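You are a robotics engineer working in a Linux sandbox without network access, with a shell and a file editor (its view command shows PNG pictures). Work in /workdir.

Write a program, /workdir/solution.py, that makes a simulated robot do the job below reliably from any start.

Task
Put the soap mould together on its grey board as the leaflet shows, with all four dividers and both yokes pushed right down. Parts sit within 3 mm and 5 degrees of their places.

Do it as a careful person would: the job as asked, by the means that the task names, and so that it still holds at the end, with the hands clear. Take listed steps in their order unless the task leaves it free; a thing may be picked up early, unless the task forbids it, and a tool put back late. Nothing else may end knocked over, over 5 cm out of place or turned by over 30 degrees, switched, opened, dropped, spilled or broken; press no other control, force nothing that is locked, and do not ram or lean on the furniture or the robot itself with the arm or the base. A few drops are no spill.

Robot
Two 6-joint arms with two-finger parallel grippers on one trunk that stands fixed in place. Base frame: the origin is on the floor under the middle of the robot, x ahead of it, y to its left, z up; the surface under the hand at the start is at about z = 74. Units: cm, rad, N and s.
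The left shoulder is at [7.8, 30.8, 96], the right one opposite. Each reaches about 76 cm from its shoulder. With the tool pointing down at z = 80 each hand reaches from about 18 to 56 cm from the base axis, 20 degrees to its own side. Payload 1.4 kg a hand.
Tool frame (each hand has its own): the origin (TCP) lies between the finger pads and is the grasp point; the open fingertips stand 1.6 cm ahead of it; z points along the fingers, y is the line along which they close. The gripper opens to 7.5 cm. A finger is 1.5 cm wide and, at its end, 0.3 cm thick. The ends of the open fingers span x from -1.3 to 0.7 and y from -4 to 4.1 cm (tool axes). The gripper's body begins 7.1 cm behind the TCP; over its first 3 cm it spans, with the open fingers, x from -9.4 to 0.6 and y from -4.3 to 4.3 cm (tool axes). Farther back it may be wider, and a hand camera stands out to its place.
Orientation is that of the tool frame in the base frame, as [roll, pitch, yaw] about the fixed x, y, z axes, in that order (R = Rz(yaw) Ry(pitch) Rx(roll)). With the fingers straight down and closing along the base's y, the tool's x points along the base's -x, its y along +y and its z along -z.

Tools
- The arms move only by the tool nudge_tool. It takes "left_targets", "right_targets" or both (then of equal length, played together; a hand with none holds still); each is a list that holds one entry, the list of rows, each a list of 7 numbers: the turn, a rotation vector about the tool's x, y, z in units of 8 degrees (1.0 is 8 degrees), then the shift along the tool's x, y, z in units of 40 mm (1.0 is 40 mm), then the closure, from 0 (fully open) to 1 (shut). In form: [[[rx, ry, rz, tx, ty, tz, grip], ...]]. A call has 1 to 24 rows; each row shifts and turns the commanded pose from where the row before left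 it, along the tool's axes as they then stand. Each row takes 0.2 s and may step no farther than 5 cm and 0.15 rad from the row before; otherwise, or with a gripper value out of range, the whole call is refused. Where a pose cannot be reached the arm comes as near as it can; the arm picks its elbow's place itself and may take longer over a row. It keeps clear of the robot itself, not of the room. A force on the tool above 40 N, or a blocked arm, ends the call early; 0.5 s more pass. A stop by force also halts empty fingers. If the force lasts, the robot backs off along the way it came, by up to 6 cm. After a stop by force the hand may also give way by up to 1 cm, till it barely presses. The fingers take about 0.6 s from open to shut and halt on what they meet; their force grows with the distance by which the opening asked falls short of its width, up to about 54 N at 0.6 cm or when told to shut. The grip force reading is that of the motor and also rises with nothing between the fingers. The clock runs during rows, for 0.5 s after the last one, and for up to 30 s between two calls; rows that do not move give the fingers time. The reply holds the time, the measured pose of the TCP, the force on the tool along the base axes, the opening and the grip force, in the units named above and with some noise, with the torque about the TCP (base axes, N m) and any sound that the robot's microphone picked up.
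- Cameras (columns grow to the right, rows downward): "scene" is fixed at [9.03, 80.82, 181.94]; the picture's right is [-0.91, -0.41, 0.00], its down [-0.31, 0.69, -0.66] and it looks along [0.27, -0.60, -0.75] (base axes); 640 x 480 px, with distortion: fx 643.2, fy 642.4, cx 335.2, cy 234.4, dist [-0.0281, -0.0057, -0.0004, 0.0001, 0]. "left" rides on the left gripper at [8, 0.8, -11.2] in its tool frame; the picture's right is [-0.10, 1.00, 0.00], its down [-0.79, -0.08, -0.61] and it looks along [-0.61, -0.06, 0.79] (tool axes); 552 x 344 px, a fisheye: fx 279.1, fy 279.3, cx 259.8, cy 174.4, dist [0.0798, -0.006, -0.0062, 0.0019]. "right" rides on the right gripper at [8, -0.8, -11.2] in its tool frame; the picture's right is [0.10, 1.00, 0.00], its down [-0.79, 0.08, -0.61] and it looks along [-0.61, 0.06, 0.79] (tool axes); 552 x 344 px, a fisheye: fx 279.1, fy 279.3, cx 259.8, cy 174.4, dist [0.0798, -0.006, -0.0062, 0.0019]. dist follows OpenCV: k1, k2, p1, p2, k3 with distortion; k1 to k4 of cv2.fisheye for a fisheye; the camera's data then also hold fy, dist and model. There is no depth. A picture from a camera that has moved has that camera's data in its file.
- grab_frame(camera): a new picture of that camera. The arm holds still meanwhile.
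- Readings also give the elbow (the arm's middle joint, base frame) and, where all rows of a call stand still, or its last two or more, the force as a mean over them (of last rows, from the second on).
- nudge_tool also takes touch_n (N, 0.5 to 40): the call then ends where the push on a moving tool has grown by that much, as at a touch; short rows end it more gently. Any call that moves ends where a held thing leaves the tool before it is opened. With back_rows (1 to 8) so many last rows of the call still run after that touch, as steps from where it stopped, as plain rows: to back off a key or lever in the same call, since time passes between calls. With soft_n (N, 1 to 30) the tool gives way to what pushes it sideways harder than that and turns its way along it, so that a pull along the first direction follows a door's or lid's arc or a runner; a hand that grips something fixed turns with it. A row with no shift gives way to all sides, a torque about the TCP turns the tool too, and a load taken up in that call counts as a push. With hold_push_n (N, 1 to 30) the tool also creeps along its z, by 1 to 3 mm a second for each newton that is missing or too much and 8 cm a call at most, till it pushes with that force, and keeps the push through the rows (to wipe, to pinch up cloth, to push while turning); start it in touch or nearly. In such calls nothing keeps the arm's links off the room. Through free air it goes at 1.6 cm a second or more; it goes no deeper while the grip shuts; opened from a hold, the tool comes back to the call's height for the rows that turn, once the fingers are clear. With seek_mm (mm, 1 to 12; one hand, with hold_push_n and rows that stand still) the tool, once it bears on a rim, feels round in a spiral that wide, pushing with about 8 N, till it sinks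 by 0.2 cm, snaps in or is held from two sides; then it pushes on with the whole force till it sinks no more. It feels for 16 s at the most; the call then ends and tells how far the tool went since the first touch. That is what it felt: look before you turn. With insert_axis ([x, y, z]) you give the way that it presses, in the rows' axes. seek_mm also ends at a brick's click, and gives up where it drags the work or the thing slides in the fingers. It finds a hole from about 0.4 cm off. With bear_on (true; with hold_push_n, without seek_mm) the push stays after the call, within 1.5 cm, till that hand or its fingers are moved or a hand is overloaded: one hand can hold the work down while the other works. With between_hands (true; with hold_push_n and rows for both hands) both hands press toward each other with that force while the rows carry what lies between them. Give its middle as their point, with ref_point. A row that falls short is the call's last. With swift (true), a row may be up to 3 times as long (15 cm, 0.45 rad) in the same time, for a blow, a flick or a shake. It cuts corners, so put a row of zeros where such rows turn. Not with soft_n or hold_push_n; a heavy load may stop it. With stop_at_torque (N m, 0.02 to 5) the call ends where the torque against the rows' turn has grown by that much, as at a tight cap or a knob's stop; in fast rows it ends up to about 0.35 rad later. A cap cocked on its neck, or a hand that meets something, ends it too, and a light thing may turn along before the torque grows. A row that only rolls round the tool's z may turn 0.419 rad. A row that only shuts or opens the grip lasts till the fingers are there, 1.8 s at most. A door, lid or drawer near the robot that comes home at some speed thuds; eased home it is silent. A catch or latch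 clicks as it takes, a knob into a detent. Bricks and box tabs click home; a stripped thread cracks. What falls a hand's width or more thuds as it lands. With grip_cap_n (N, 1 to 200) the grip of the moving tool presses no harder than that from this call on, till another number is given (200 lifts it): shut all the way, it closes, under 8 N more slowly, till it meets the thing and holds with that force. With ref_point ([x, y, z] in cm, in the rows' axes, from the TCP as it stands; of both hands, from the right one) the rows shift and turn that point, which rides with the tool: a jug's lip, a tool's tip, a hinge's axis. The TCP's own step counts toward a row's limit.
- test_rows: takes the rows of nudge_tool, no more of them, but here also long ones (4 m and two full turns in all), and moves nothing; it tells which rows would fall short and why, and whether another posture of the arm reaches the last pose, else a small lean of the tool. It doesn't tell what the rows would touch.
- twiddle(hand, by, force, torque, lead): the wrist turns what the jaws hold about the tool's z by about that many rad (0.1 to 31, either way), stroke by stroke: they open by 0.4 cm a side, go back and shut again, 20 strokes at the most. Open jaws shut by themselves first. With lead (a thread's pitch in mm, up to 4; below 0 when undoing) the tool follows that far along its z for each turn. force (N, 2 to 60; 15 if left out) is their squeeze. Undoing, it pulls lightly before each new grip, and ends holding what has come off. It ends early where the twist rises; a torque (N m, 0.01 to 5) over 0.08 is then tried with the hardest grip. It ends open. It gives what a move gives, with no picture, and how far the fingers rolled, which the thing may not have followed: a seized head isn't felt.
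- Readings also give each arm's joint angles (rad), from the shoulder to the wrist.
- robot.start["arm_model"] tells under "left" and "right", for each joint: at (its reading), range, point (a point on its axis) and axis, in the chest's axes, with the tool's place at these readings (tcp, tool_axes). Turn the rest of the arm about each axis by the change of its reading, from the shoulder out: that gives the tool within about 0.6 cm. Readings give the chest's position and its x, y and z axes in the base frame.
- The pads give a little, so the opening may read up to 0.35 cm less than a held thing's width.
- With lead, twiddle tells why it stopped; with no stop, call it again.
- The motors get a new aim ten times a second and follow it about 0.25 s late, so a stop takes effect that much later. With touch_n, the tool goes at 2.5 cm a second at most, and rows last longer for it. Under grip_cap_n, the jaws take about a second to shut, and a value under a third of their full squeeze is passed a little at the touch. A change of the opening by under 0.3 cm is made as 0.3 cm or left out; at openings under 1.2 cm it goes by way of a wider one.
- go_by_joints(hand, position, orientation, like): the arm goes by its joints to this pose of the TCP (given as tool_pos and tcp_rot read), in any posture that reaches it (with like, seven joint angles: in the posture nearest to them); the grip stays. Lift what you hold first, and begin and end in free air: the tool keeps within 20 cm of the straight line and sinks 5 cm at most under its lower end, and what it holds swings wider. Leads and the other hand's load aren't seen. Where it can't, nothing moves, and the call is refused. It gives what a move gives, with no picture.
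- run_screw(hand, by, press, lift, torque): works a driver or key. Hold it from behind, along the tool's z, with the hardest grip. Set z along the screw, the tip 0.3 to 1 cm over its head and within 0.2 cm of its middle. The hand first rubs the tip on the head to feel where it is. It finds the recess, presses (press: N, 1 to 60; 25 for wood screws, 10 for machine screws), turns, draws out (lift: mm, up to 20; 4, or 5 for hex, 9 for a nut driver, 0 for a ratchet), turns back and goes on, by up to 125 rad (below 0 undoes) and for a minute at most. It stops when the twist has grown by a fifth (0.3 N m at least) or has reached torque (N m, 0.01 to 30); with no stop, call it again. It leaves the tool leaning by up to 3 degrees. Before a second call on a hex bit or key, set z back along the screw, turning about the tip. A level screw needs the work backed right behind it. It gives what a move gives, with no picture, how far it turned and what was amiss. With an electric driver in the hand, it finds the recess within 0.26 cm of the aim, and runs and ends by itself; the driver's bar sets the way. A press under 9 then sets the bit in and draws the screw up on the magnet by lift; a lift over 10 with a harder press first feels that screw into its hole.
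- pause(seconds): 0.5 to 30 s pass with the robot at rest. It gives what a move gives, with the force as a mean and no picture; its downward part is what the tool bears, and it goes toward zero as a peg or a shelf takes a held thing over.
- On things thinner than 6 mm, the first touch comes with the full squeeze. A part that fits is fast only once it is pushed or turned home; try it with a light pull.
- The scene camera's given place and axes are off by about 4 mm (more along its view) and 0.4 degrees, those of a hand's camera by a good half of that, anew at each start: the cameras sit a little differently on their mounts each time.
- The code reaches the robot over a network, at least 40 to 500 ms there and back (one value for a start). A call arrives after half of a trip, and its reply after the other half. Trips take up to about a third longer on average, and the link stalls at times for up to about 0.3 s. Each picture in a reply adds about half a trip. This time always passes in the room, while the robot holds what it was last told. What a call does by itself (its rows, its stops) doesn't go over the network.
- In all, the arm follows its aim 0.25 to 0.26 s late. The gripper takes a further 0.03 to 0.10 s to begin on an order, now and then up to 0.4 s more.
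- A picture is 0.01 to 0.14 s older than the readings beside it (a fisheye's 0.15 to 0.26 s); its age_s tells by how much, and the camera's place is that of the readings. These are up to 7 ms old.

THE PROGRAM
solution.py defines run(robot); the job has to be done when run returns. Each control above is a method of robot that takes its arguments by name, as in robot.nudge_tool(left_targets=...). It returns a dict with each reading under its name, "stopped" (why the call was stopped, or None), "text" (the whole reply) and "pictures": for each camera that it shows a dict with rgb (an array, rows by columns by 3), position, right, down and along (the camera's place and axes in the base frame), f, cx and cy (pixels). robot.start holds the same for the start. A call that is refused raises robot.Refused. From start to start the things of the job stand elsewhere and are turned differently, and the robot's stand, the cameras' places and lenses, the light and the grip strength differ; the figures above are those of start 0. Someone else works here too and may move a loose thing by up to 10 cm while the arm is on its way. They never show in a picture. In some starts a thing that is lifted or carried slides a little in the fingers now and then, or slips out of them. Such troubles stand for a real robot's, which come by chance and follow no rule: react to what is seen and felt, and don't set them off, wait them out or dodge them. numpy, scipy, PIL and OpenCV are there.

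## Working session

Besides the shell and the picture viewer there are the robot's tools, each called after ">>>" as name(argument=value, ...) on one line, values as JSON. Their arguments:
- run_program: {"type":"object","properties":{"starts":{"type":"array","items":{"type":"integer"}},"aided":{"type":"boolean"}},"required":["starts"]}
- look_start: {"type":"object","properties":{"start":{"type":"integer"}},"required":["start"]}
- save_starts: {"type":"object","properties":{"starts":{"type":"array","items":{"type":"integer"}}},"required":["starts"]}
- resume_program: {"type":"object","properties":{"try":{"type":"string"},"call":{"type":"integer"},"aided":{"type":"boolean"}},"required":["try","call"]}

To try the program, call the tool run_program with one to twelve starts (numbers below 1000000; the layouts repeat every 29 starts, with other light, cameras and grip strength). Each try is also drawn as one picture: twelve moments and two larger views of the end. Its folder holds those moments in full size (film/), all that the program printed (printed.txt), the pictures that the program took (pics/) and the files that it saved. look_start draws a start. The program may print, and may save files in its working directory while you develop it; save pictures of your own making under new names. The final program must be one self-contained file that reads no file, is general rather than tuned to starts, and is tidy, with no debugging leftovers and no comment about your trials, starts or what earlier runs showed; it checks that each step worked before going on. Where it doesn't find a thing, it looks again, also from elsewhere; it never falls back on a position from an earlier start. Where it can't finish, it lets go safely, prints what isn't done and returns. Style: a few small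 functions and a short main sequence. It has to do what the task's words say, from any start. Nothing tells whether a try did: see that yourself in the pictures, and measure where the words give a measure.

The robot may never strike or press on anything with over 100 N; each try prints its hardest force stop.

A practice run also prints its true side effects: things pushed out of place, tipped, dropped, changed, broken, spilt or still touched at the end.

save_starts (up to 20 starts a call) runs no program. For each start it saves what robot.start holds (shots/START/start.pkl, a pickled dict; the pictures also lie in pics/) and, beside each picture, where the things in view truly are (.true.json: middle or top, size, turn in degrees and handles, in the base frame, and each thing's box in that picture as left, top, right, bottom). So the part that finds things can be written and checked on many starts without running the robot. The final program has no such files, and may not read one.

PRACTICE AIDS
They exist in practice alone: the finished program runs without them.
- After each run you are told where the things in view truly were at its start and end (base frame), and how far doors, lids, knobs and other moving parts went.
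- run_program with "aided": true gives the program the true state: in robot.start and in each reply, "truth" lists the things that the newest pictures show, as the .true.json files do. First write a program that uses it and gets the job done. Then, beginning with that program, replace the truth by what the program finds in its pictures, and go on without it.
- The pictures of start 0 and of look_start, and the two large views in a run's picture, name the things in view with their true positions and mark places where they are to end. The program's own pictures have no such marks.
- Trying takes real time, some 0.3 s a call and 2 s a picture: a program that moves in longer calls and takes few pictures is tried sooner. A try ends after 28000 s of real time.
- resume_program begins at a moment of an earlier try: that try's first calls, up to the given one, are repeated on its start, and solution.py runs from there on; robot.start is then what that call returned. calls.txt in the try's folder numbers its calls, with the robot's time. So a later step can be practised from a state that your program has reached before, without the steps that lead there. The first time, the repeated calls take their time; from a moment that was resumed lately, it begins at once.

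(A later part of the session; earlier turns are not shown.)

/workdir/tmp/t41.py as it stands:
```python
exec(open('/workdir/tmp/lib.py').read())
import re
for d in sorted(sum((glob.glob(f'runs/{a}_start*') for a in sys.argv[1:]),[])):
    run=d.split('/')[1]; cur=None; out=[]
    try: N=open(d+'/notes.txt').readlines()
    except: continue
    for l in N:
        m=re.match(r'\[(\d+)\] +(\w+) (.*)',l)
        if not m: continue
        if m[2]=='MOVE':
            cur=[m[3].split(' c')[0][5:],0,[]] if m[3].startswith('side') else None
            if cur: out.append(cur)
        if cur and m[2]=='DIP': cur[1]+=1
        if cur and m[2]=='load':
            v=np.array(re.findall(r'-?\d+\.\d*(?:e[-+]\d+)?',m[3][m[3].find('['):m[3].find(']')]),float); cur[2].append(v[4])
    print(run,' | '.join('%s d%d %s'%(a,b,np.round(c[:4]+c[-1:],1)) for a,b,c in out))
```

>>> run_program(starts=[91,100,101,102,103,104,105,106,107,108,109,110], aided=true)

```text
start 91: the program ran to its end; ended at 687 s after 456 calls; force stops 0; side effects: none; picture: runs/023_start91/film.png
truly, at the start (base frame, cm): mould side middle [46.2, 12.8, 76.8], turned -2.0 degrees; mould end middle [60.3, -46.2, 76.7], turned -98.0 degrees; yoke middle [42.1, 30.1, 75.5], turned -47.0 degrees; mould side middle [48.2, 18.1, 76.8], turned 176.0 degrees; mould end middle [37.4, -38.0, 76.7], turned 8.0 degrees; yoke middle [35.4, -0.8, 75.5], turned 9.0 degrees; long divider middle [57.0, -28.3, 76.9], turned 0.0 degrees; cross divider middle [57.0, -32.1, 76.9], turned -90.0 degrees; cross divider middle [57.0, -35.9, 76.9], turned -90.0 degrees; cross divider middle [57.0, -39.7, 76.9], turned -90.0 degrees; red coupling middle [35.7, 43.9, 74.9], turned 180.0 degrees
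truly, at the end (base frame, cm): mould side middle [57.3, -7.0, 78.2], turned -90.0 degrees; mould end middle [50.5, -16.8, 78.1], turned -90.0 degrees; yoke middle [50.5, 5.2, 80.2], turned -90.0 degrees; mould side middle [43.6, -7.0, 78.2], turned 90.0 degrees; mould end middle [50.5, 2.8, 78.1], turned 90.0 degrees; yoke middle [50.5, -19.2, 80.2], turned -90.0 degrees; long divider middle [50.5, -7.0, 78.5], turned 90.0 degrees; cross divider middle [50.5, -11.5, 78.5], turned -90.0 degrees; cross divider middle [50.5, -7.0, 78.5], turned -90.0 degrees; cross divider middle [50.5, -2.5, 78.5], turned -90.0 degrees; red coupling middle [35.7, 43.9, 74.9], turned 180.0 degrees; yellow coupling middle [40.7, 43.9, 74.9], turned 180.0 degrees; green coupling middle [45.7, 43.9, 74.9], turned 180.0 degrees; blue coupling middle [50.3, 43.9, 74.9], turned -180.0 degrees; scent can middle [63.7, 38.0, 83.0], turned -90.0 degrees
The mould is together.
calls 456 pictures 107 cpu 59 MB 259

start 100: the program ran to its end; ended at 1260 s after 845 calls; force stops 0; side effects: none; picture: runs/023_start100/film.png
truly, at the start (base frame, cm): mould side middle [50.3, 14.7, 76.8], turned -1.0 degrees; mould end middle [34.7, -27.9, 76.7], turned 160.0 degrees; yoke middle [41.5, 30.9, 75.5], turned -127.0 degrees; mould side middle [50.5, 18.5, 76.8], turned 180.0 degrees; mould end middle [45.8, -39.1, 76.7], turned 4.0 degrees; yoke middle [34.6, -8.2, 75.5], turned -158.0 degrees; long divider middle [57.0, -28.3, 76.9], turned 0.0 degrees; cross divider middle [57.0, -32.1, 76.9], turned -90.0 degrees; cross divider middle [57.0, -35.9, 76.9], turned -90.0 degrees; cross divider middle [57.0, -39.7, 76.9], turned -90.0 degrees; red coupling middle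 [35.7, 43.9, 74.9], turned 180.0 degrees; yellow coupling middle [40.7, 43.9, 74.9], turned 180.0 degrees; green coupling middle [45.7, 43.9, 74.9], turned 180.0 degrees; blue coupling middle [50.3, 43.9, 74.9], turned -180.0 degrees; scent can middle [63.7, 38.0, 83.0], turned -90.0 degrees; colour can middle [63.7, 51.0, 83.0], turned -90.0 degrees
truly, at the end (base frame, cm): mould side middle [57.3, -6.9, 78.2], turned -90.0 degrees; mould end middle [50.5, -16.7, 78.1], turned -90.0 degrees; yoke middle [50.5, 5.2, 80.2], turned -90.0 degrees; mould side middle [43.6, -7.0, 78.2], turned 90.0 degrees; mould end middle [50.4, 2.8, 78.1], turned 90.0 degrees; yoke middle [50.5, -19.1, 80.2], turned 90.0 degrees; long divider middle [50.5, -7.0, 78.5], turned 90.0 degrees; cross divider middle [50.5, -11.6, 78.5], turned -90.0 degrees; cross divider middle [50.5, -6.9, 78.5], turned -90.0 degrees; cross divider middle [50.5, -2.4, 78.5], turned -90.0 degrees; red coupling middle [35.7, 43.9, 74.9], turned 180.0 degrees; yellow coupling middle [40.7, 43.9, 74.9], turned 180.0 degrees; green coupling middle [45.7, 43.9, 74.9], turned 180.0 degrees; blue coupling middle [50.3, 43.9, 74.9], turned -180.0 degrees; scent can middle [63.7, 38.0, 83.0], turned -90.0 degrees
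Trying again: the yoke is not where it was.
The mould is together.
calls 845 pictures 187 cpu 95 MB 265

start 101: the program ran to its end; ended at 811 s after 544 calls; force stops 0; side effects: none; picture: runs/023_start101/film.png
truly, at the start (base frame, cm): mould side middle [40.8, 28.1, 76.8], turned -6.0 degrees; mould end middle [29.4, -41.1, 76.7], turned -110.0 degrees; yoke middle [42.8, 20.3, 75.5], turned -81.0 degrees; mould side middle [37.1, 11.9, 76.8], turned 179.0 degrees; mould end middle [28.7, -24.7, 76.7], turned 165.0 degrees; yoke middle [26.5, -1.8, 75.5], turned -170.0 degrees; long divider middle [47.0, -28.3, 76.9], turned 0.0 degrees; cross divider middle [47.0, -32.1, 76.9], turned -90.0 degrees; cross divider middle [47.0, -35.9, 76.9], turned -90.0 degrees; cross divider middle [47.0, -39.7, 76.9], turned -90.0 degrees; leaflet middle [62.6, -5.0, 88.7], turned -90.0 degrees; red coupling middle [25.7, 43.9, 74.9], turned 180.0 degrees; scent can middle [53.7, 38.0, 83.0], turned -90.0 degrees; yellow coupling middle [30.7, 43.9, 74.9], turned 180.0 degrees
truly, at the end (base frame, cm): mould side middle [47.3, -7.1, 78.2], turned -90.0 degrees; mould end middle [40.5, -16.9, 78.1], turned -90.0 degrees; yoke middle [40.5, 5.2, 80.2], turned -90.0 degrees; mould side middle [33.6, -7.1, 78.2], turned 90.0 degrees; mould end middle [40.4, 2.7, 78.1], turned 90.0 degrees; yoke middle [40.5, -19.3, 80.2], turned 90.0 degrees; long divider middle [40.5, -7.2, 78.5], turned 90.0 degrees; cross divider middle [40.5, -11.6, 78.5], turned -90.0 degrees; cross divider middle [40.5, -7.1, 78.5], turned -90.0 degrees; cross divider middle [40.5, -2.6, 78.5], turned -90.0 degrees; red coupling middle [25.7, 43.9, 74.9], turned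 180.0 degrees; yellow coupling middle [30.7, 43.9, 74.9], turned 180.0 degrees; green coupling middle [35.7, 43.9, 74.9], turned 180.0 degrees; blue coupling middle [40.3, 43.9, 74.9], turned -180.0 degrees; scent can middle [53.7, 38.0, 83.0], turned -90.0 degrees; colour can middle [53.7, 51.0, 83.0], turned -90.0 degrees
Trying again: the yoke is not where it was.
The mould is together.
calls 544 pictures 128 cpu 77 MB 264

start 102: the program ran to its end; ended at 798 s after 448 calls; force stops 0; side effects: none; picture: runs/023_start102/film.png
truly, at the start (base frame, cm): mould side middle [57.2, -9.1, 76.8], turned -96.0 degrees; mould end middle [34.8, -28.8, 76.7], turned 6.0 degrees; yoke middle [34.7, 26.6, 75.5], turned 141.0 degrees; mould side middle [42.7, 15.6, 76.8], turned -176.0 degrees; mould end middle [29.3, -42.4, 76.7], turned 171.0 degrees; yoke middle [29.0, -3.8, 75.5], turned -180.0 degrees; long divider middle [52.0, -33.3, 76.9], turned 0.0 degrees; cross divider middle [52.0, -37.1, 76.9], turned -90.0 degrees; cross divider middle [52.0, -40.9, 76.9], turned -90.0 degrees; cross divider middle [52.0, -44.7, 76.9], turned -90.0 degrees; leaflet middle [67.6, -10.0, 88.7], turned -90.0 degrees
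truly, at the end (base frame, cm): mould side middle [52.3, -12.0, 78.2], turned -90.0 degrees; mould end middle [45.4, -2.2, 78.1], turned 90.0 degrees; yoke middle [45.5, 0.2, 80.2], turned 90.0 degrees; mould side middle [38.7, -12.0, 78.2], turned 90.0 degrees; mould end middle [45.5, -21.7, 78.1], turned -90.0 degrees; yoke middle [45.6, -24.2, 80.2], turned 90.0 degrees; long divider middle [45.5, -11.9, 78.5], turned 90.0 degrees; cross divider middle [45.5, -16.4, 78.5], turned -90.0 degrees; cross divider middle [45.4, -7.4, 78.5], turned -90.0 degrees; cross divider middle [45.4, -11.9, 78.5], turned -90.0 degrees; red coupling middle [30.7, 38.9, 74.9], turned 180.0 degrees; yellow coupling middle [35.7, 38.9, 74.9], turned 180.0 degrees; green coupling middle [40.7, 38.9, 74.9], turned 180.0 degrees; blue coupling middle [45.3, 38.9, 74.9], turned -180.0 degrees; scent can middle [58.7, 33.0, 83.0], turned -90.0 degrees; colour can middle [58.7, 46.0, 83.0], turned -90.0 degrees
The mould is together.
calls 448 pictures 105 cpu 57 MB 283

start 103: the program ran to its end; ended at 793 s after 487 calls; force stops 0; side effects: none; picture: runs/023_start103/film.png
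truly, at the start (base frame, cm): mould side middle [48.1, 14.1, 76.8], turned 1.0 degrees; mould end middle [40.9, -34.3, 76.7], turned 163.0 degrees; yoke middle [42.8, 31.8, 75.5], turned -58.0 degrees; mould side middle [56.2, 20.1, 76.8], turned 173.0 degrees; mould end middle [40.9, -44.0, 76.7], turned 98.0 degrees; yoke middle [33.9, -0.8, 75.5], turned -7.0 degrees; long divider middle [57.0, -28.3, 76.9], turned 0.0 degrees; cross divider middle [57.0, -32.1, 76.9], turned -90.0 degrees; cross divider middle [57.0, -35.9, 76.9], turned -90.0 degrees; cross divider middle [57.0, -39.7, 76.9], turned -90.0 degrees; red coupling middle [35.7, 43.9, 74.9], turned 180.0 degrees; yellow coupling middle [40.7, 43.9, 74.9], turned 180.0 degrees; green coupling middle [45.7, 43.9, 74.9], turned 180.0 degrees; blue coupling middle [50.3, 43.9, 74.9], turned -180.0 degrees; scent can middle [63.7, 38.0, 83.0], turned -90.0 degrees; colour can middle [63.7, 51.0, 83.0], turned -90.0 degrees
truly, at the end (base frame, cm): mould side middle [57.4, -7.0, 78.2], turned -90.0 degrees; mould end middle [50.6, -16.7, 78.1], turned -90.0 degrees; yoke middle [50.6, 5.2, 80.2], turned -90.0 degrees; mould side middle [43.7, -7.0, 78.2], turned 90.0 degrees; mould end middle [50.5, 2.8, 78.1], turned 90.0 degrees; yoke middle [50.6, -19.1, 80.2], turned -90.0 degrees; long divider middle [50.5, -7.0, 78.5], turned 91.0 degrees; cross divider middle [50.6, -11.5, 78.5], turned -89.0 degrees; cross divider middle [50.5, -7.0, 78.5], turned -90.0 degrees; cross divider middle [50.4, -2.5, 78.5], turned -89.0 degrees; red coupling middle [35.7, 43.9, 74.9], turned 180.0 degrees; yellow coupling middle [40.7, 43.9, 74.9], turned 180.0 degrees; green coupling middle [45.7, 43.9,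 74.9], turned 180.0 degrees; blue coupling middle [50.3, 43.9, 74.9], turned -180.0 degrees; scent can middle [63.7, 38.0, 83.0], turned -90.0 degrees
The mould is together.
calls 487 pictures 113 cpu 62 MB 259

start 104: the program ran to its end; ended at 856 s after 501 calls; force stops 0; side effects: none; picture: runs/023_start104/film.png
truly, at the start (base frame, cm): mould side middle [41.0, 15.9, 76.8], turned 9.0 degrees; mould end middle [31.5, -26.4, 76.7], turned -29.0 degrees; yoke middle [45.1, 31.6, 75.5], turned -110.0 degrees; mould side middle [41.3, 23.4, 76.8], turned 180.0 degrees; mould end middle [40.8, -34.4, 76.7], turned 158.0 degrees; yoke middle [32.1, 0.0, 75.5], turned -10.0 degrees; long divider middle [52.0, -23.3, 76.9], turned 0.0 degrees; cross divider middle [52.0, -27.1, 76.9], turned -90.0 degrees; cross divider middle [52.0, -30.9, 76.9], turned -90.0 degrees; cross divider middle [52.0, -34.7, 76.9], turned -90.0 degrees; leaflet middle [68.1, 0.7, 88.7], turned -89.0 degrees
truly, at the end (base frame, cm): mould side middle [52.3, -1.9, 78.2], turned -90.0 degrees; mould end middle [45.5, 7.9, 78.1], turned 90.0 degrees; yoke middle [45.5, 10.3, 80.2], turned -90.0 degrees; mould side middle [38.7, -2.0, 78.2], turned 90.0 degrees; mould end middle [45.6, -11.7, 78.1], turned -90.0 degrees; yoke middle [45.6, -14.1, 80.2], turned -90.0 degrees; long divider middle [45.5, -1.9, 78.5], turned 90.0 degrees; cross divider middle [45.6, -6.3, 78.5], turned -89.0 degrees; cross divider middle [45.5, 2.7, 78.5], turned -89.0 degrees; cross divider middle [45.5, -1.9, 78.5], turned -89.0 degrees; red coupling middle [30.7, 48.9, 74.9], turned 180.0 degrees; yellow coupling middle [35.7, 48.9, 74.9], turned 180.0 degrees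; green coupling middle [40.7, 48.9, 74.9], turned 180.0 degrees; blue coupling middle [45.3, 48.9, 74.9], turned -180.0 degrees; scent can middle [58.7, 43.0, 83.0], turned -90.0 degrees; colour can middle [58.7, 56.0, 83.0], turned -90.0 degrees
The mould is together.
calls 501 pictures 114 cpu 65 MB 259

start 105: the program ran to its end; ended at 745 s after 467 calls; force stops 0; side effects: none; picture: runs/023_start105/film.png
truly, at the start (base frame, cm): mould side middle [45.5, 14.0, 76.8], turned 3.0 degrees; mould end middle [33.9, -29.9, 76.7], turned -42.0 degrees; yoke middle [34.1, 29.0, 75.5], turned 42.0 degrees; mould side middle [45.5, 18.5, 76.8], turned 180.0 degrees; mould end middle [56.1, -18.0, 76.7], turned 179.0 degrees; yoke middle [31.1, 0.7, 75.5], turned 163.0 degrees; long divider middle [52.0, -28.3, 76.9], turned 0.0 degrees; cross divider middle [52.0, -32.1, 76.9], turned -90.0 degrees; cross divider middle [52.0, -35.9, 76.9], turned -90.0 degrees; cross divider middle [52.0, -39.7, 76.9], turned -90.0 degrees; leaflet middle [68.1, -0.5, 88.7], turned -90.0 degrees; red coupling middle [30.7, 43.9, 74.9], turned 180.0 degrees
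truly, at the end (base frame, cm): mould side middle [52.3, -7.0, 78.2], turned -90.0 degrees; mould end middle [45.5, -16.8, 78.1], turned -90.0 degrees; yoke middle [45.5, 5.2, 80.2], turned 90.0 degrees; mould side middle [38.6, -7.1, 78.2], turned 90.0 degrees; mould end middle [45.5, 2.8, 78.1], turned 90.0 degrees; yoke middle [45.5, -19.2, 80.2], turned 90.0 degrees; long divider middle [45.5, -7.1, 78.5], turned 90.0 degrees; cross divider middle [45.5, -11.5, 78.5], turned -90.0 degrees; cross divider middle [45.5, -7.0, 78.5], turned -90.0 degrees; cross divider middle [45.5, -2.5, 78.5], turned -90.0 degrees; red coupling middle [30.7, 43.9, 74.9], turned 180.0 degrees; yellow coupling middle [35.7, 43.9, 74.9], turned 180.0 degrees; green coupling middle [40.7, 43.9, 74.9], turned 180.0 degrees; blue coupling middle [45.3, 43.9, 74.9], turned -180.0 degrees; scent can middle [58.7, 38.0, 83.0], turned -90.0 degrees; colour can middle [58.7, 51.0, 83.0], turned -90.0 degrees
The mould is together.
calls 467 pictures 109 cpu 62 MB 259

start 106: the program ran to its end; ended at 1013 s after 616 calls; force stops 0; side effects: none; picture: runs/023_start106/film.png
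truly, at the start (base frame, cm): mould side middle [44.6, 14.1, 76.8], turned -180.0 degrees; mould end middle [43.4, -43.1, 76.7], turned -86.0 degrees; yoke middle [48.2, 29.1, 75.5], turned -44.0 degrees; mould side middle [50.5, 18.5, 76.8], turned 180.0 degrees; mould end middle [42.2, -33.9, 76.7], turned -22.0 degrees; yoke middle [37.1, -8.2, 75.5], turned -15.0 degrees; long divider middle [57.0, -28.3, 76.9], turned 0.0 degrees; cross divider middle [57.0, -32.1, 76.9], turned -90.0 degrees; cross divider middle [57.0, -35.9, 76.9], turned -90.0 degrees; cross divider middle [57.0, -39.7, 76.9], turned -90.0 degrees; red coupling middle [35.7, 43.9, 74.9], turned 180.0 degrees; yellow coupling middle [40.7, 43.9, 74.9], turned 180.0 degrees; green coupling middle [45.7, 43.9, 74.9], turned 180.0 degrees; blue coupling middle [50.3, 43.9, 74.9], turned -180.0 degrees; scent can middle [63.7, 38.0, 83.0], turned -90.0 degrees; colour can middle [63.7, 51.0, 83.0], turned -90.0 degrees
truly, at the end (base frame, cm): mould side middle [57.3, -7.0, 78.2], turned -90.0 degrees; mould end middle [50.5, -16.8, 78.1], turned -90.0 degrees; yoke middle [50.5, 5.2, 80.2], turned -90.0 degrees; mould side middle [43.7, -7.1, 78.2], turned 90.0 degrees; mould end middle [50.5, 2.8, 78.1], turned 90.0 degrees; yoke middle [50.5, -19.2, 80.2], turned -90.0 degrees; long divider middle [50.6, -7.1, 78.5], turned 90.0 degrees; cross divider middle [50.6, -11.5, 78.5], turned -90.0 degrees; cross divider middle [50.5, -7.1, 78.5], turned -90.0 degrees; cross divider middle [50.5, -2.6, 78.5], turned -90.0 degrees; red coupling middle [35.7, 43.9, 74.9], turned 180.0 degrees; yellow coupling middle [40.7, 43.9, 74.9], turned 180.0 degrees; green coupling middle [45.7, 43.9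, 74.9], turned 180.0 degrees; blue coupling middle [50.3, 43.9, 74.9], turned -180.0 degrees; scent can middle [63.7, 38.0, 83.0], turned -90.0 degrees
The mould is together.
calls 616 pictures 140 cpu 74 MB 261

start 107: the program ran to its end; ended at 660 s after 440 calls; force stops 0; side effects: none; picture: runs/023_start107/film.png
truly, at the start (base frame, cm): mould side middle [42.2, 12.9, 76.8], turned -1.0 degrees; mould end middle [29.8, -40.5, 76.7], turned 178.0 degrees; yoke middle [37.0, 28.3, 75.5], turned 83.0 degrees; mould side middle [44.4, 20.1, 76.8], turned 176.0 degrees; mould end middle [39.7, -39.4, 76.7], turned 36.0 degrees; yoke middle [28.6, -23.2, 75.5], turned 8.0 degrees; long divider middle [52.0, -28.3, 76.9], turned 0.0 degrees; cross divider middle [52.0, -32.1, 76.9], turned -90.0 degrees; cross divider middle [52.0, -35.9, 76.9], turned -90.0 degrees; cross divider middle [52.0, -39.7, 76.9], turned -90.0 degrees; leaflet middle [68.2, -4.7, 88.7], turned -90.0 degrees
truly, at the end (base frame, cm): mould side middle [52.3, -7.0, 78.2], turned -90.0 degrees; mould end middle [45.5, -16.7, 78.1], turned -90.0 degrees; yoke middle [45.5, 5.2, 80.2], turned 90.0 degrees; mould side middle [38.6, -7.0, 78.2], turned 90.0 degrees; mould end middle [45.4, 2.8, 78.1], turned 90.0 degrees; yoke middle [45.5, -19.2, 80.2], turned -90.0 degrees; long divider middle [45.5, -7.0, 78.5], turned 90.0 degrees; cross divider middle [45.5, -11.5, 78.5], turned -90.0 degrees; cross divider middle [45.5, -7.0, 78.5], turned -90.0 degrees; cross divider middle [45.5, -2.5, 78.5], turned -89.0 degrees; red coupling middle [30.7, 43.9, 74.9], turned 180.0 degrees; yellow coupling middle [35.7, 43.9, 74.9], turned 180.0 degrees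; green coupling middle [40.7, 43.9, 74.9], turned 180.0 degrees; blue coupling middle [45.3, 43.9, 74.9], turned -180.0 degrees; scent can middle [58.7, 38.0, 83.0], turned -90.0 degrees; colour can middle [58.7, 51.0, 83.0], turned -90.0 degrees
The mould is together.
calls 440 pictures 106 cpu 58 MB 286

start 108: the program ran to its end; ended at 710 s after 457 calls; force stops 0; side effects: none; picture: runs/023_start108/film.png
truly, at the start (base frame, cm): mould side middle [33.9, 13.3, 76.8], turned 6.0 degrees; mould end middle [32.2, -36.3, 76.7], turned -164.0 degrees; yoke middle [32.4, 31.2, 75.5], turned -92.0 degrees; mould side middle [44.8, 22.6, 76.8], turned -178.0 degrees; mould end middle [27.0, -28.4, 76.7], turned 4.0 degrees; yoke middle [25.3, -4.3, 75.5], turned -4.0 degrees; long divider middle [47.0, -28.3, 76.9], turned 0.0 degrees; cross divider middle [47.0, -32.1, 76.9], turned -90.0 degrees; cross divider middle [47.0, -35.9, 76.9], turned -90.0 degrees; cross divider middle [47.0, -39.7, 76.9], turned -90.0 degrees; leaflet middle [62.6, -5.0, 88.7], turned -90.0 degrees
truly, at the end (base frame, cm): mould side middle [47.3, -7.0, 78.2], turned -90.0 degrees; mould end middle [40.5, -16.8, 78.1], turned -90.0 degrees; yoke middle [40.6, 5.2, 80.2], turned -90.0 degrees; mould side middle [33.6, -7.0, 78.2], turned 90.0 degrees; mould end middle [40.4, 2.8, 78.1], turned 90.0 degrees; yoke middle [40.4, -19.2, 80.2], turned -90.0 degrees; long divider middle [40.4, -7.1, 78.5], turned 90.0 degrees; cross divider middle [40.4, -11.6, 78.5], turned -90.0 degrees; cross divider middle [40.4, -7.1, 78.5], turned -90.0 degrees; cross divider middle [40.5, -2.5, 78.5], turned -90.0 degrees; red coupling middle [25.7,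 43.9, 74.9], turned 180.0 degrees; yellow coupling middle [30.7, 43.9, 74.9], turned 180.0 degrees; green coupling middle [35.7, 43.9, 74.9], turned 180.0 degrees; blue coupling middle [40.3, 43.9, 74.9], turned -180.0 degrees; scent can middle [53.7, 38.0, 83.0], turned -90.0 degrees; colour can middle [53.7, 51.0, 83.0], turned -90.0 degrees
The mould is together.
calls 457 pictures 107 cpu 58 MB 265

start 109: the program ran to its end; ended at 946 s after 536 calls; force stops 0; side effects: none; picture: runs/023_start109/film.png
truly, at the start (base frame, cm): mould side middle [36.7, 13.3, 76.8], turned -6.0 degrees; mould end middle [42.5, -45.6, 76.7], turned -92.0 degrees; yoke middle [31.1, 28.1, 75.5], turned 71.0 degrees; mould side middle [43.8, 21.3, 76.8], turned -179.0 degrees; mould end middle [30.0, -28.1, 76.7], turned 119.0 degrees; yoke middle [24.9, -6.8, 75.5], turned -20.0 degrees; long divider middle [47.0, -28.3, 76.9], turned 0.0 degrees; cross divider middle [47.0, -32.1, 76.9], turned -90.0 degrees; cross divider middle [47.0, -35.9, 76.9], turned -90.0 degrees; cross divider middle [47.0, -39.7, 76.9], turned -90.0 degrees; leaflet middle [62.6, -5.0, 88.7], turned -90.0 degrees; scent can middle [53.7, 38.0, 83.0], turned -90.0 degrees; yellow coupling middle [30.7, 43.9, 74.9], turned 180.0 degrees; green coupling middle [35.7, 43.9, 74.9], turned 180.0 degrees; red coupling middle [25.7, 43.9, 74.9], turned 180.0 degrees; blue coupling middle [40.3, 43.9, 74.9], turned -180.0 degrees
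truly, at the end (base frame, cm): mould side middle [47.4, -6.9, 78.2], turned -90.0 degrees; mould end middle [40.4, -16.8, 78.1], turned -90.0 degrees; yoke middle [40.5, 5.3, 80.2], turned 90.0 degrees; mould side middle [33.6, -6.9, 78.2], turned 90.0 degrees; mould end middle [40.5, 2.8, 78.1], turned 90.0 degrees; yoke middle [40.4, -19.2, 80.2], turned -90.0 degrees; long divider middle [40.5, -6.9, 78.5], turned 90.0 degrees; cross divider middle [40.5, -11.3, 78.5], turned -90.0 degrees; cross divider middle [40.5, -6.9, 78.5], turned -90.0 degrees; cross divider middle [40.5, -2.3, 78.5], turned -90.0 degrees; red coupling middle [25.7, 43.9, 74.9], turned 180.0 degrees; yellow coupling middle [30.7, 43.9, 74.9], turned 180.0 degrees; green coupling middle [35.7, 43.9, 74.9], turned 180.0 degrees; blue coupling middle [40.3, 43.9, 74.9], turned -180.0 degrees; scent can middle [53.7, 38.0, 83.0], turned -90.0 degrees; colour can middle [53.7, 51.0, 83.0], turned -90.0 degrees
The mould is together.
calls 536 pictures 121 cpu 63 MB 286

start 110: the program ran to its end; ended at 838 s after 471 calls; force stops 0; side effects: none; picture: runs/023_start110/film.png
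truly, at the start (base frame, cm): mould side middle [53.6, -22.0, 76.8], turned -38.0 degrees; mould end middle [19.2, -50.6, 76.7], turned 137.0 degrees; yoke middle [67.7, -11.1, 75.5], turned 129.0 degrees; mould side middle [57.4, -18.7, 76.8], turned 136.0 degrees; mould end middle [9.1, -56.4, 76.7], turned -152.0 degrees; yoke middle [26.7, -32.1, 75.5], turned -37.0 degrees; long divider middle [30.9, -56.8, 76.9], turned -45.0 degrees; cross divider middle [28.2, -59.5, 76.9], turned -135.0 degrees; cross divider middle [25.5, -62.2, 76.9], turned -135.0 degrees; cross divider middle [22.8, -64.8, 76.9], turned -135.0 degrees; leaflet middle [58.4, -51.3, 88.7], turned -135.0 degrees
truly, at the end (base frame, cm): mould side middle [36.5, -32.3, 78.2], turned 45.0 degrees; mould end middle [48.3, -30.2, 78.1], turned 45.0 degrees; yoke middle [50.1, -28.5, 80.2], turned 45.0 degrees; mould side middle [46.2, -41.9, 78.2], turned -135.0 degrees; mould end middle [34.4, -44.0, 78.1], turned -135.0 degrees; yoke middle [32.7, -45.7, 80.2], turned -135.0 degrees; long divider middle [41.4, -37.0, 78.5], turned 45.0 degrees; cross divider middle [38.3, -40.1, 78.5], turned -134.0 degrees; cross divider middle [44.6, -33.8, 78.5], turned -134.0 degrees; cross divider middle [41.5, -37.0, 78.5], turned -135.0 degrees; leaflet middle [58.4, -51.3, 88.7], turned -135.0 degrees
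The mould is together.
calls 471 pictures 112 cpu 57 MB 247
```

```bash
cd /workdir; python3 tmp/t41.py 023; python3 tmp/t39.py 023 | cut -c1-220; grep -E 'MOVE|DIP|TROUBLE|SLID|GONE' runs/023_start100/notes.txt | cut -c1-110
```

```text
023_start100 L6.0/40 shallow tight in5 d3 [0.6 0.7 0.6 0.5 2.9] | L9.0/15 d1 [0.3 0.3 0.2 0.2 0.2]
023_start101 L9.0/15 d2 [-0.4 -0.5 -0.5 -0.5 -0.9] | L9.0/5 d1 [ 0.2  0.3  0.3  0.2 -0. ]
023_start102 R9.0/10 t-20 shallow tight d1 [0.7 1.4 3.5 3.3 3.2] | L9.0/15 d1 [-0.6 -0.7 -0.7 -0.8 -1.1]
023_start103 L6.0/40 in5 d2 [ 0.2  0.2  0.2  0.2 -0. ] | L9.0/15 d1 [-0.2 -0.3 -0.3 -0.3 -0.5]
023_start104 L6.0/20 d1 [-0.1 -0.  -0.   0.1  0.1] | L9.0/5 d1 [0.3 0.4 0.4 0.4 0.4]
023_start105 L6.0/30 d2 [0.1 0.1 0.4 0.4 0.5] | L9.0/5 d1 [0.4 0.5 0.5 0.6 0.6]
023_start106 R6.0/30 in3 d1 [0.1 0.1 0.1 4.3 7.6] | L9.0/15 d6 [-0.6 -1.  -1.1 -1.  -2.5]
023_start107 L7.5/30 d1 [0.1 0.1 0.1 0.2 0.3] | L9.0/5 d1 [0.3 0.4 0.5 0.5 0.5]
023_start108 L6.0/10 shallow d1 [-0.2  0.1  0.2  0.3  0.2] | L9.0/5 d1 [ 0.  -0.5 -0.6 -0.6 -0.8]
023_start109 L9.0/20 d1 [-0.7 -0.6 -0.6 -0.8 -0.8] | L9.0/5 d7 [ 0.2  0.3  0.4  0.5 -1.9]
023_start110 R9.0/15 d1 [-0.8 -0.5 -0.4 -0.4 -0.4] | R9.0/5 d1 [0.  0.7 0.9 0.8 0.4]
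023_start91 L6.0/35 in3 d1 [0.2 0.2 0.2 0.2 0.4] | L9.0/10 d1 [-0.1 -0.1 -0.1 -0.1 -0.4]
side calls [ 36.   76.5 142. ] dips [ 0 18  3  1  0  0  1  1] DOWN [-0.4  1.1  3.5  5.1] LEFT along,across,up,roll 90/100: [0.8 1.3 0.7 1.1] [1.3 2.1 1.3 1.9]
end calls [35.5 45.5 63. ] dips [ 0 21  2  1] DOWN [-2.8 -0.1  0.9  1.7] LEFT along,across,up,roll 90/100: [1.1 1.6 1.  1.7] [2.4 2.9 1.8 2.4]
long divider calls [33.  41.6 53. ] dips [ 0 10  1  1] DOWN [-1.6 -0.4  0.1  2.2] LEFT along,across,up,roll 90/100: [1.4 1.4 1.2 1. ] [2.  1.9 1.8 1.4]
cross divider calls [ 39.   53.5 231. ] dips [ 0  0 29  5  0  1  0  0  0  0  0  0  0  0  0  1] DOWN [-1.   0.3  2.3  8. ] LEFT along,across,up,roll 90/100: [0.9 2.2 1.  1. ] [1.4 2.9 1.3 2.5]
yoke calls [43.  56.1 68. ] dips [ 0  0 22  2] DOWN [-1.8 -0.4  0.4  1.3] LEFT along,across,up,roll 90/100: [0.6 0.9 0.9 1.1] [0.7 1.4 1.1 1.3]
[43] MOVE side L6.0/40 shallow tight in5 c17
[63]   SLID [ 0.4   0.    0.3   0.07  1.15 -0.04] 6 82.0 0.62
[72]   SLID [-0.35 -0.   -0.25 -0.01  1.18 -0.02] 1 95.0 0.95
[88]   DIP 1.15 [ 0.49 -4.16 -3.83 13.01 10.43] 0 0
[99]   DIP 1.15 [ 0.97 -4.76 -5.38 12.41 11.04] 0 0
[123]   DIP 1.15 [-0.58  0.34 -0.36  2.27 -0.15] 0 0
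[128] MOVE side L9.0/15 c1
[161]   DIP 1.15 [-0.92 -0.21  0.36  0.27  1.68] 0 0
[166] MOVE end R4.8/0 c4
[192]   DIP 5.5 [-0.4  -0.1  -0.66 41.55 41.82] 0 0
[200] MOVE end R4.8/25 c2
[232]   DIP 5.5 [ 0.25  0.16  0.38 53.44 52.92] 0 0
[242]   DIP 5.5 [-0.67  0.49 -0.15 53.69 53.21] 0 0
[259]   DIP 5.5 [ 0.27  0.84  0.9  39.68 39.96] 0 0
[267] MOVE long divider R5.6/15 c1
[296]   DIP 4.7 [ 0.92  0.8  -0.24 44.72 45.4 ] 0 0
[305]   DIP 4.7 [ 0.82  0.69  0.83 32.33 32.85] 0 0
[313] MOVE cross divider R2.4/15 c1
[324]   SLID [ 0.09 -0.    0.26  0.05  4.8   0.1 ] 1 34.0 0.74
[342]   DIP 4.7 [ 0.84  0.29  0.04 40.63 39.72] 0 0
[361]   DIP 4.7 [ 1.77 -0.24 -0.91 40.96 41.56] 0 0
[374]   DIP 4.7 [ 0.36 -0.26 -0.64 41.41 42.03] 0 0
[396]   DIP 4.7 [ 2.   -0.72 -0.38 35.47 36.39] 0 0.05
[405]   DIP 2.25 [ 2.52  1.3   1.27 25.66 27.3 ] 0 0
[419]   DIP 2.25 [ 1.87  0.76  1.   25.94 27.46] 0 0
[439]   DIP 2.25 [ 1.54  0.46  0.66 26.2  27.27] 0 0
[452]   DIP 2.25 [ 1.89  0.43  0.61 26.21 27.33] 0 0.05
[462]   DIP 2.25 [ 1.72  0.1   0.28 26.12 27.38] 0 -0.05
[472]   DIP 2.25 [ 1.89  0.35  0.75 26.32 27.06] 0.08 0
[479]   DIP 2.25 [ 1.13  0.38  0.35 26.31 27.71] -0.08 0
[492]   DIP 2.25 [ 0.63  0.99  1.16 26.57 27.35] 0 0.1
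[513]   DIP 2.25 [ 1.4  -0.18  0.35 26.04 27.73] 0 -0.1
[523]   DIP 2.25 [ 1.72  0.63  0.52 26.27 27.42] 0 0
[542]   DIP 2.25 [ 2.55 -0.05 -0.38 13.81 14.2 ] 0.17 0
[548] MOVE cross divider R2.4/15 c1
[580]   DIP 4.7 [ 0.28  0.55  0.69 45.02 45.28] 0 0
[591]   DIP 4.7 [ 1.17  0.53  0.9  44.88 45.46] 0 0
[613]   DIP 4.7 [ 0.59 -0.22 -0.29 45.05 45.4 ] 0 0
[630]   DIP 4.7 [ 1.55  1.22  0.94 34.66 35.69] 0 0.05
[646]   DIP 2.25 [ 1.36  0.93  0.76 10.64 11.43] 0 0
[652] MOVE cross divider R2.4/15 c1
[676]   DIP 4.7 [ 0.02 -0.48 -0.55 46.44 46.49] 0 0
[692]   DIP 4.7 [ 0.64 -0.4  -0.33 34.7  34.66] 0 0
[702]   DIP 2.25 [ 0.67  0.16  0.41  9.89 10.05] 0 0
[708] MOVE yoke L6.0/15 shallow c5
[715]   GONE yoke 257.0 0.08949416342412451
[715] TROUBLE the yoke is not where it was
[725] MOVE yoke L5.0/10 shallow c7
[759]   DIP 2.2 [ 0.23 -0.41  0.32  7.46  6.76] 0 0
[768]   SLID [-0.03 -0.    0.02 -0.03  1.58  0.03] 1 63.0 1.0
[781]   DIP 1.2 [0.16 0.2  0.2  1.12 0.98] 0 0
[786] MOVE yoke R6.0/10 shallow c4
[802]   SLID [-0.   -0.    0.11  0.01 -0.84 -0.04] 1 103.0 0.79
[821]   DIP 2.2 [-0.26 -0.33  0.13  8.54  8.4 ] 0 0
[830]   DIP 1.2 [-1.45 -0.49 -0.81  1.82  0.83] 0 0
```

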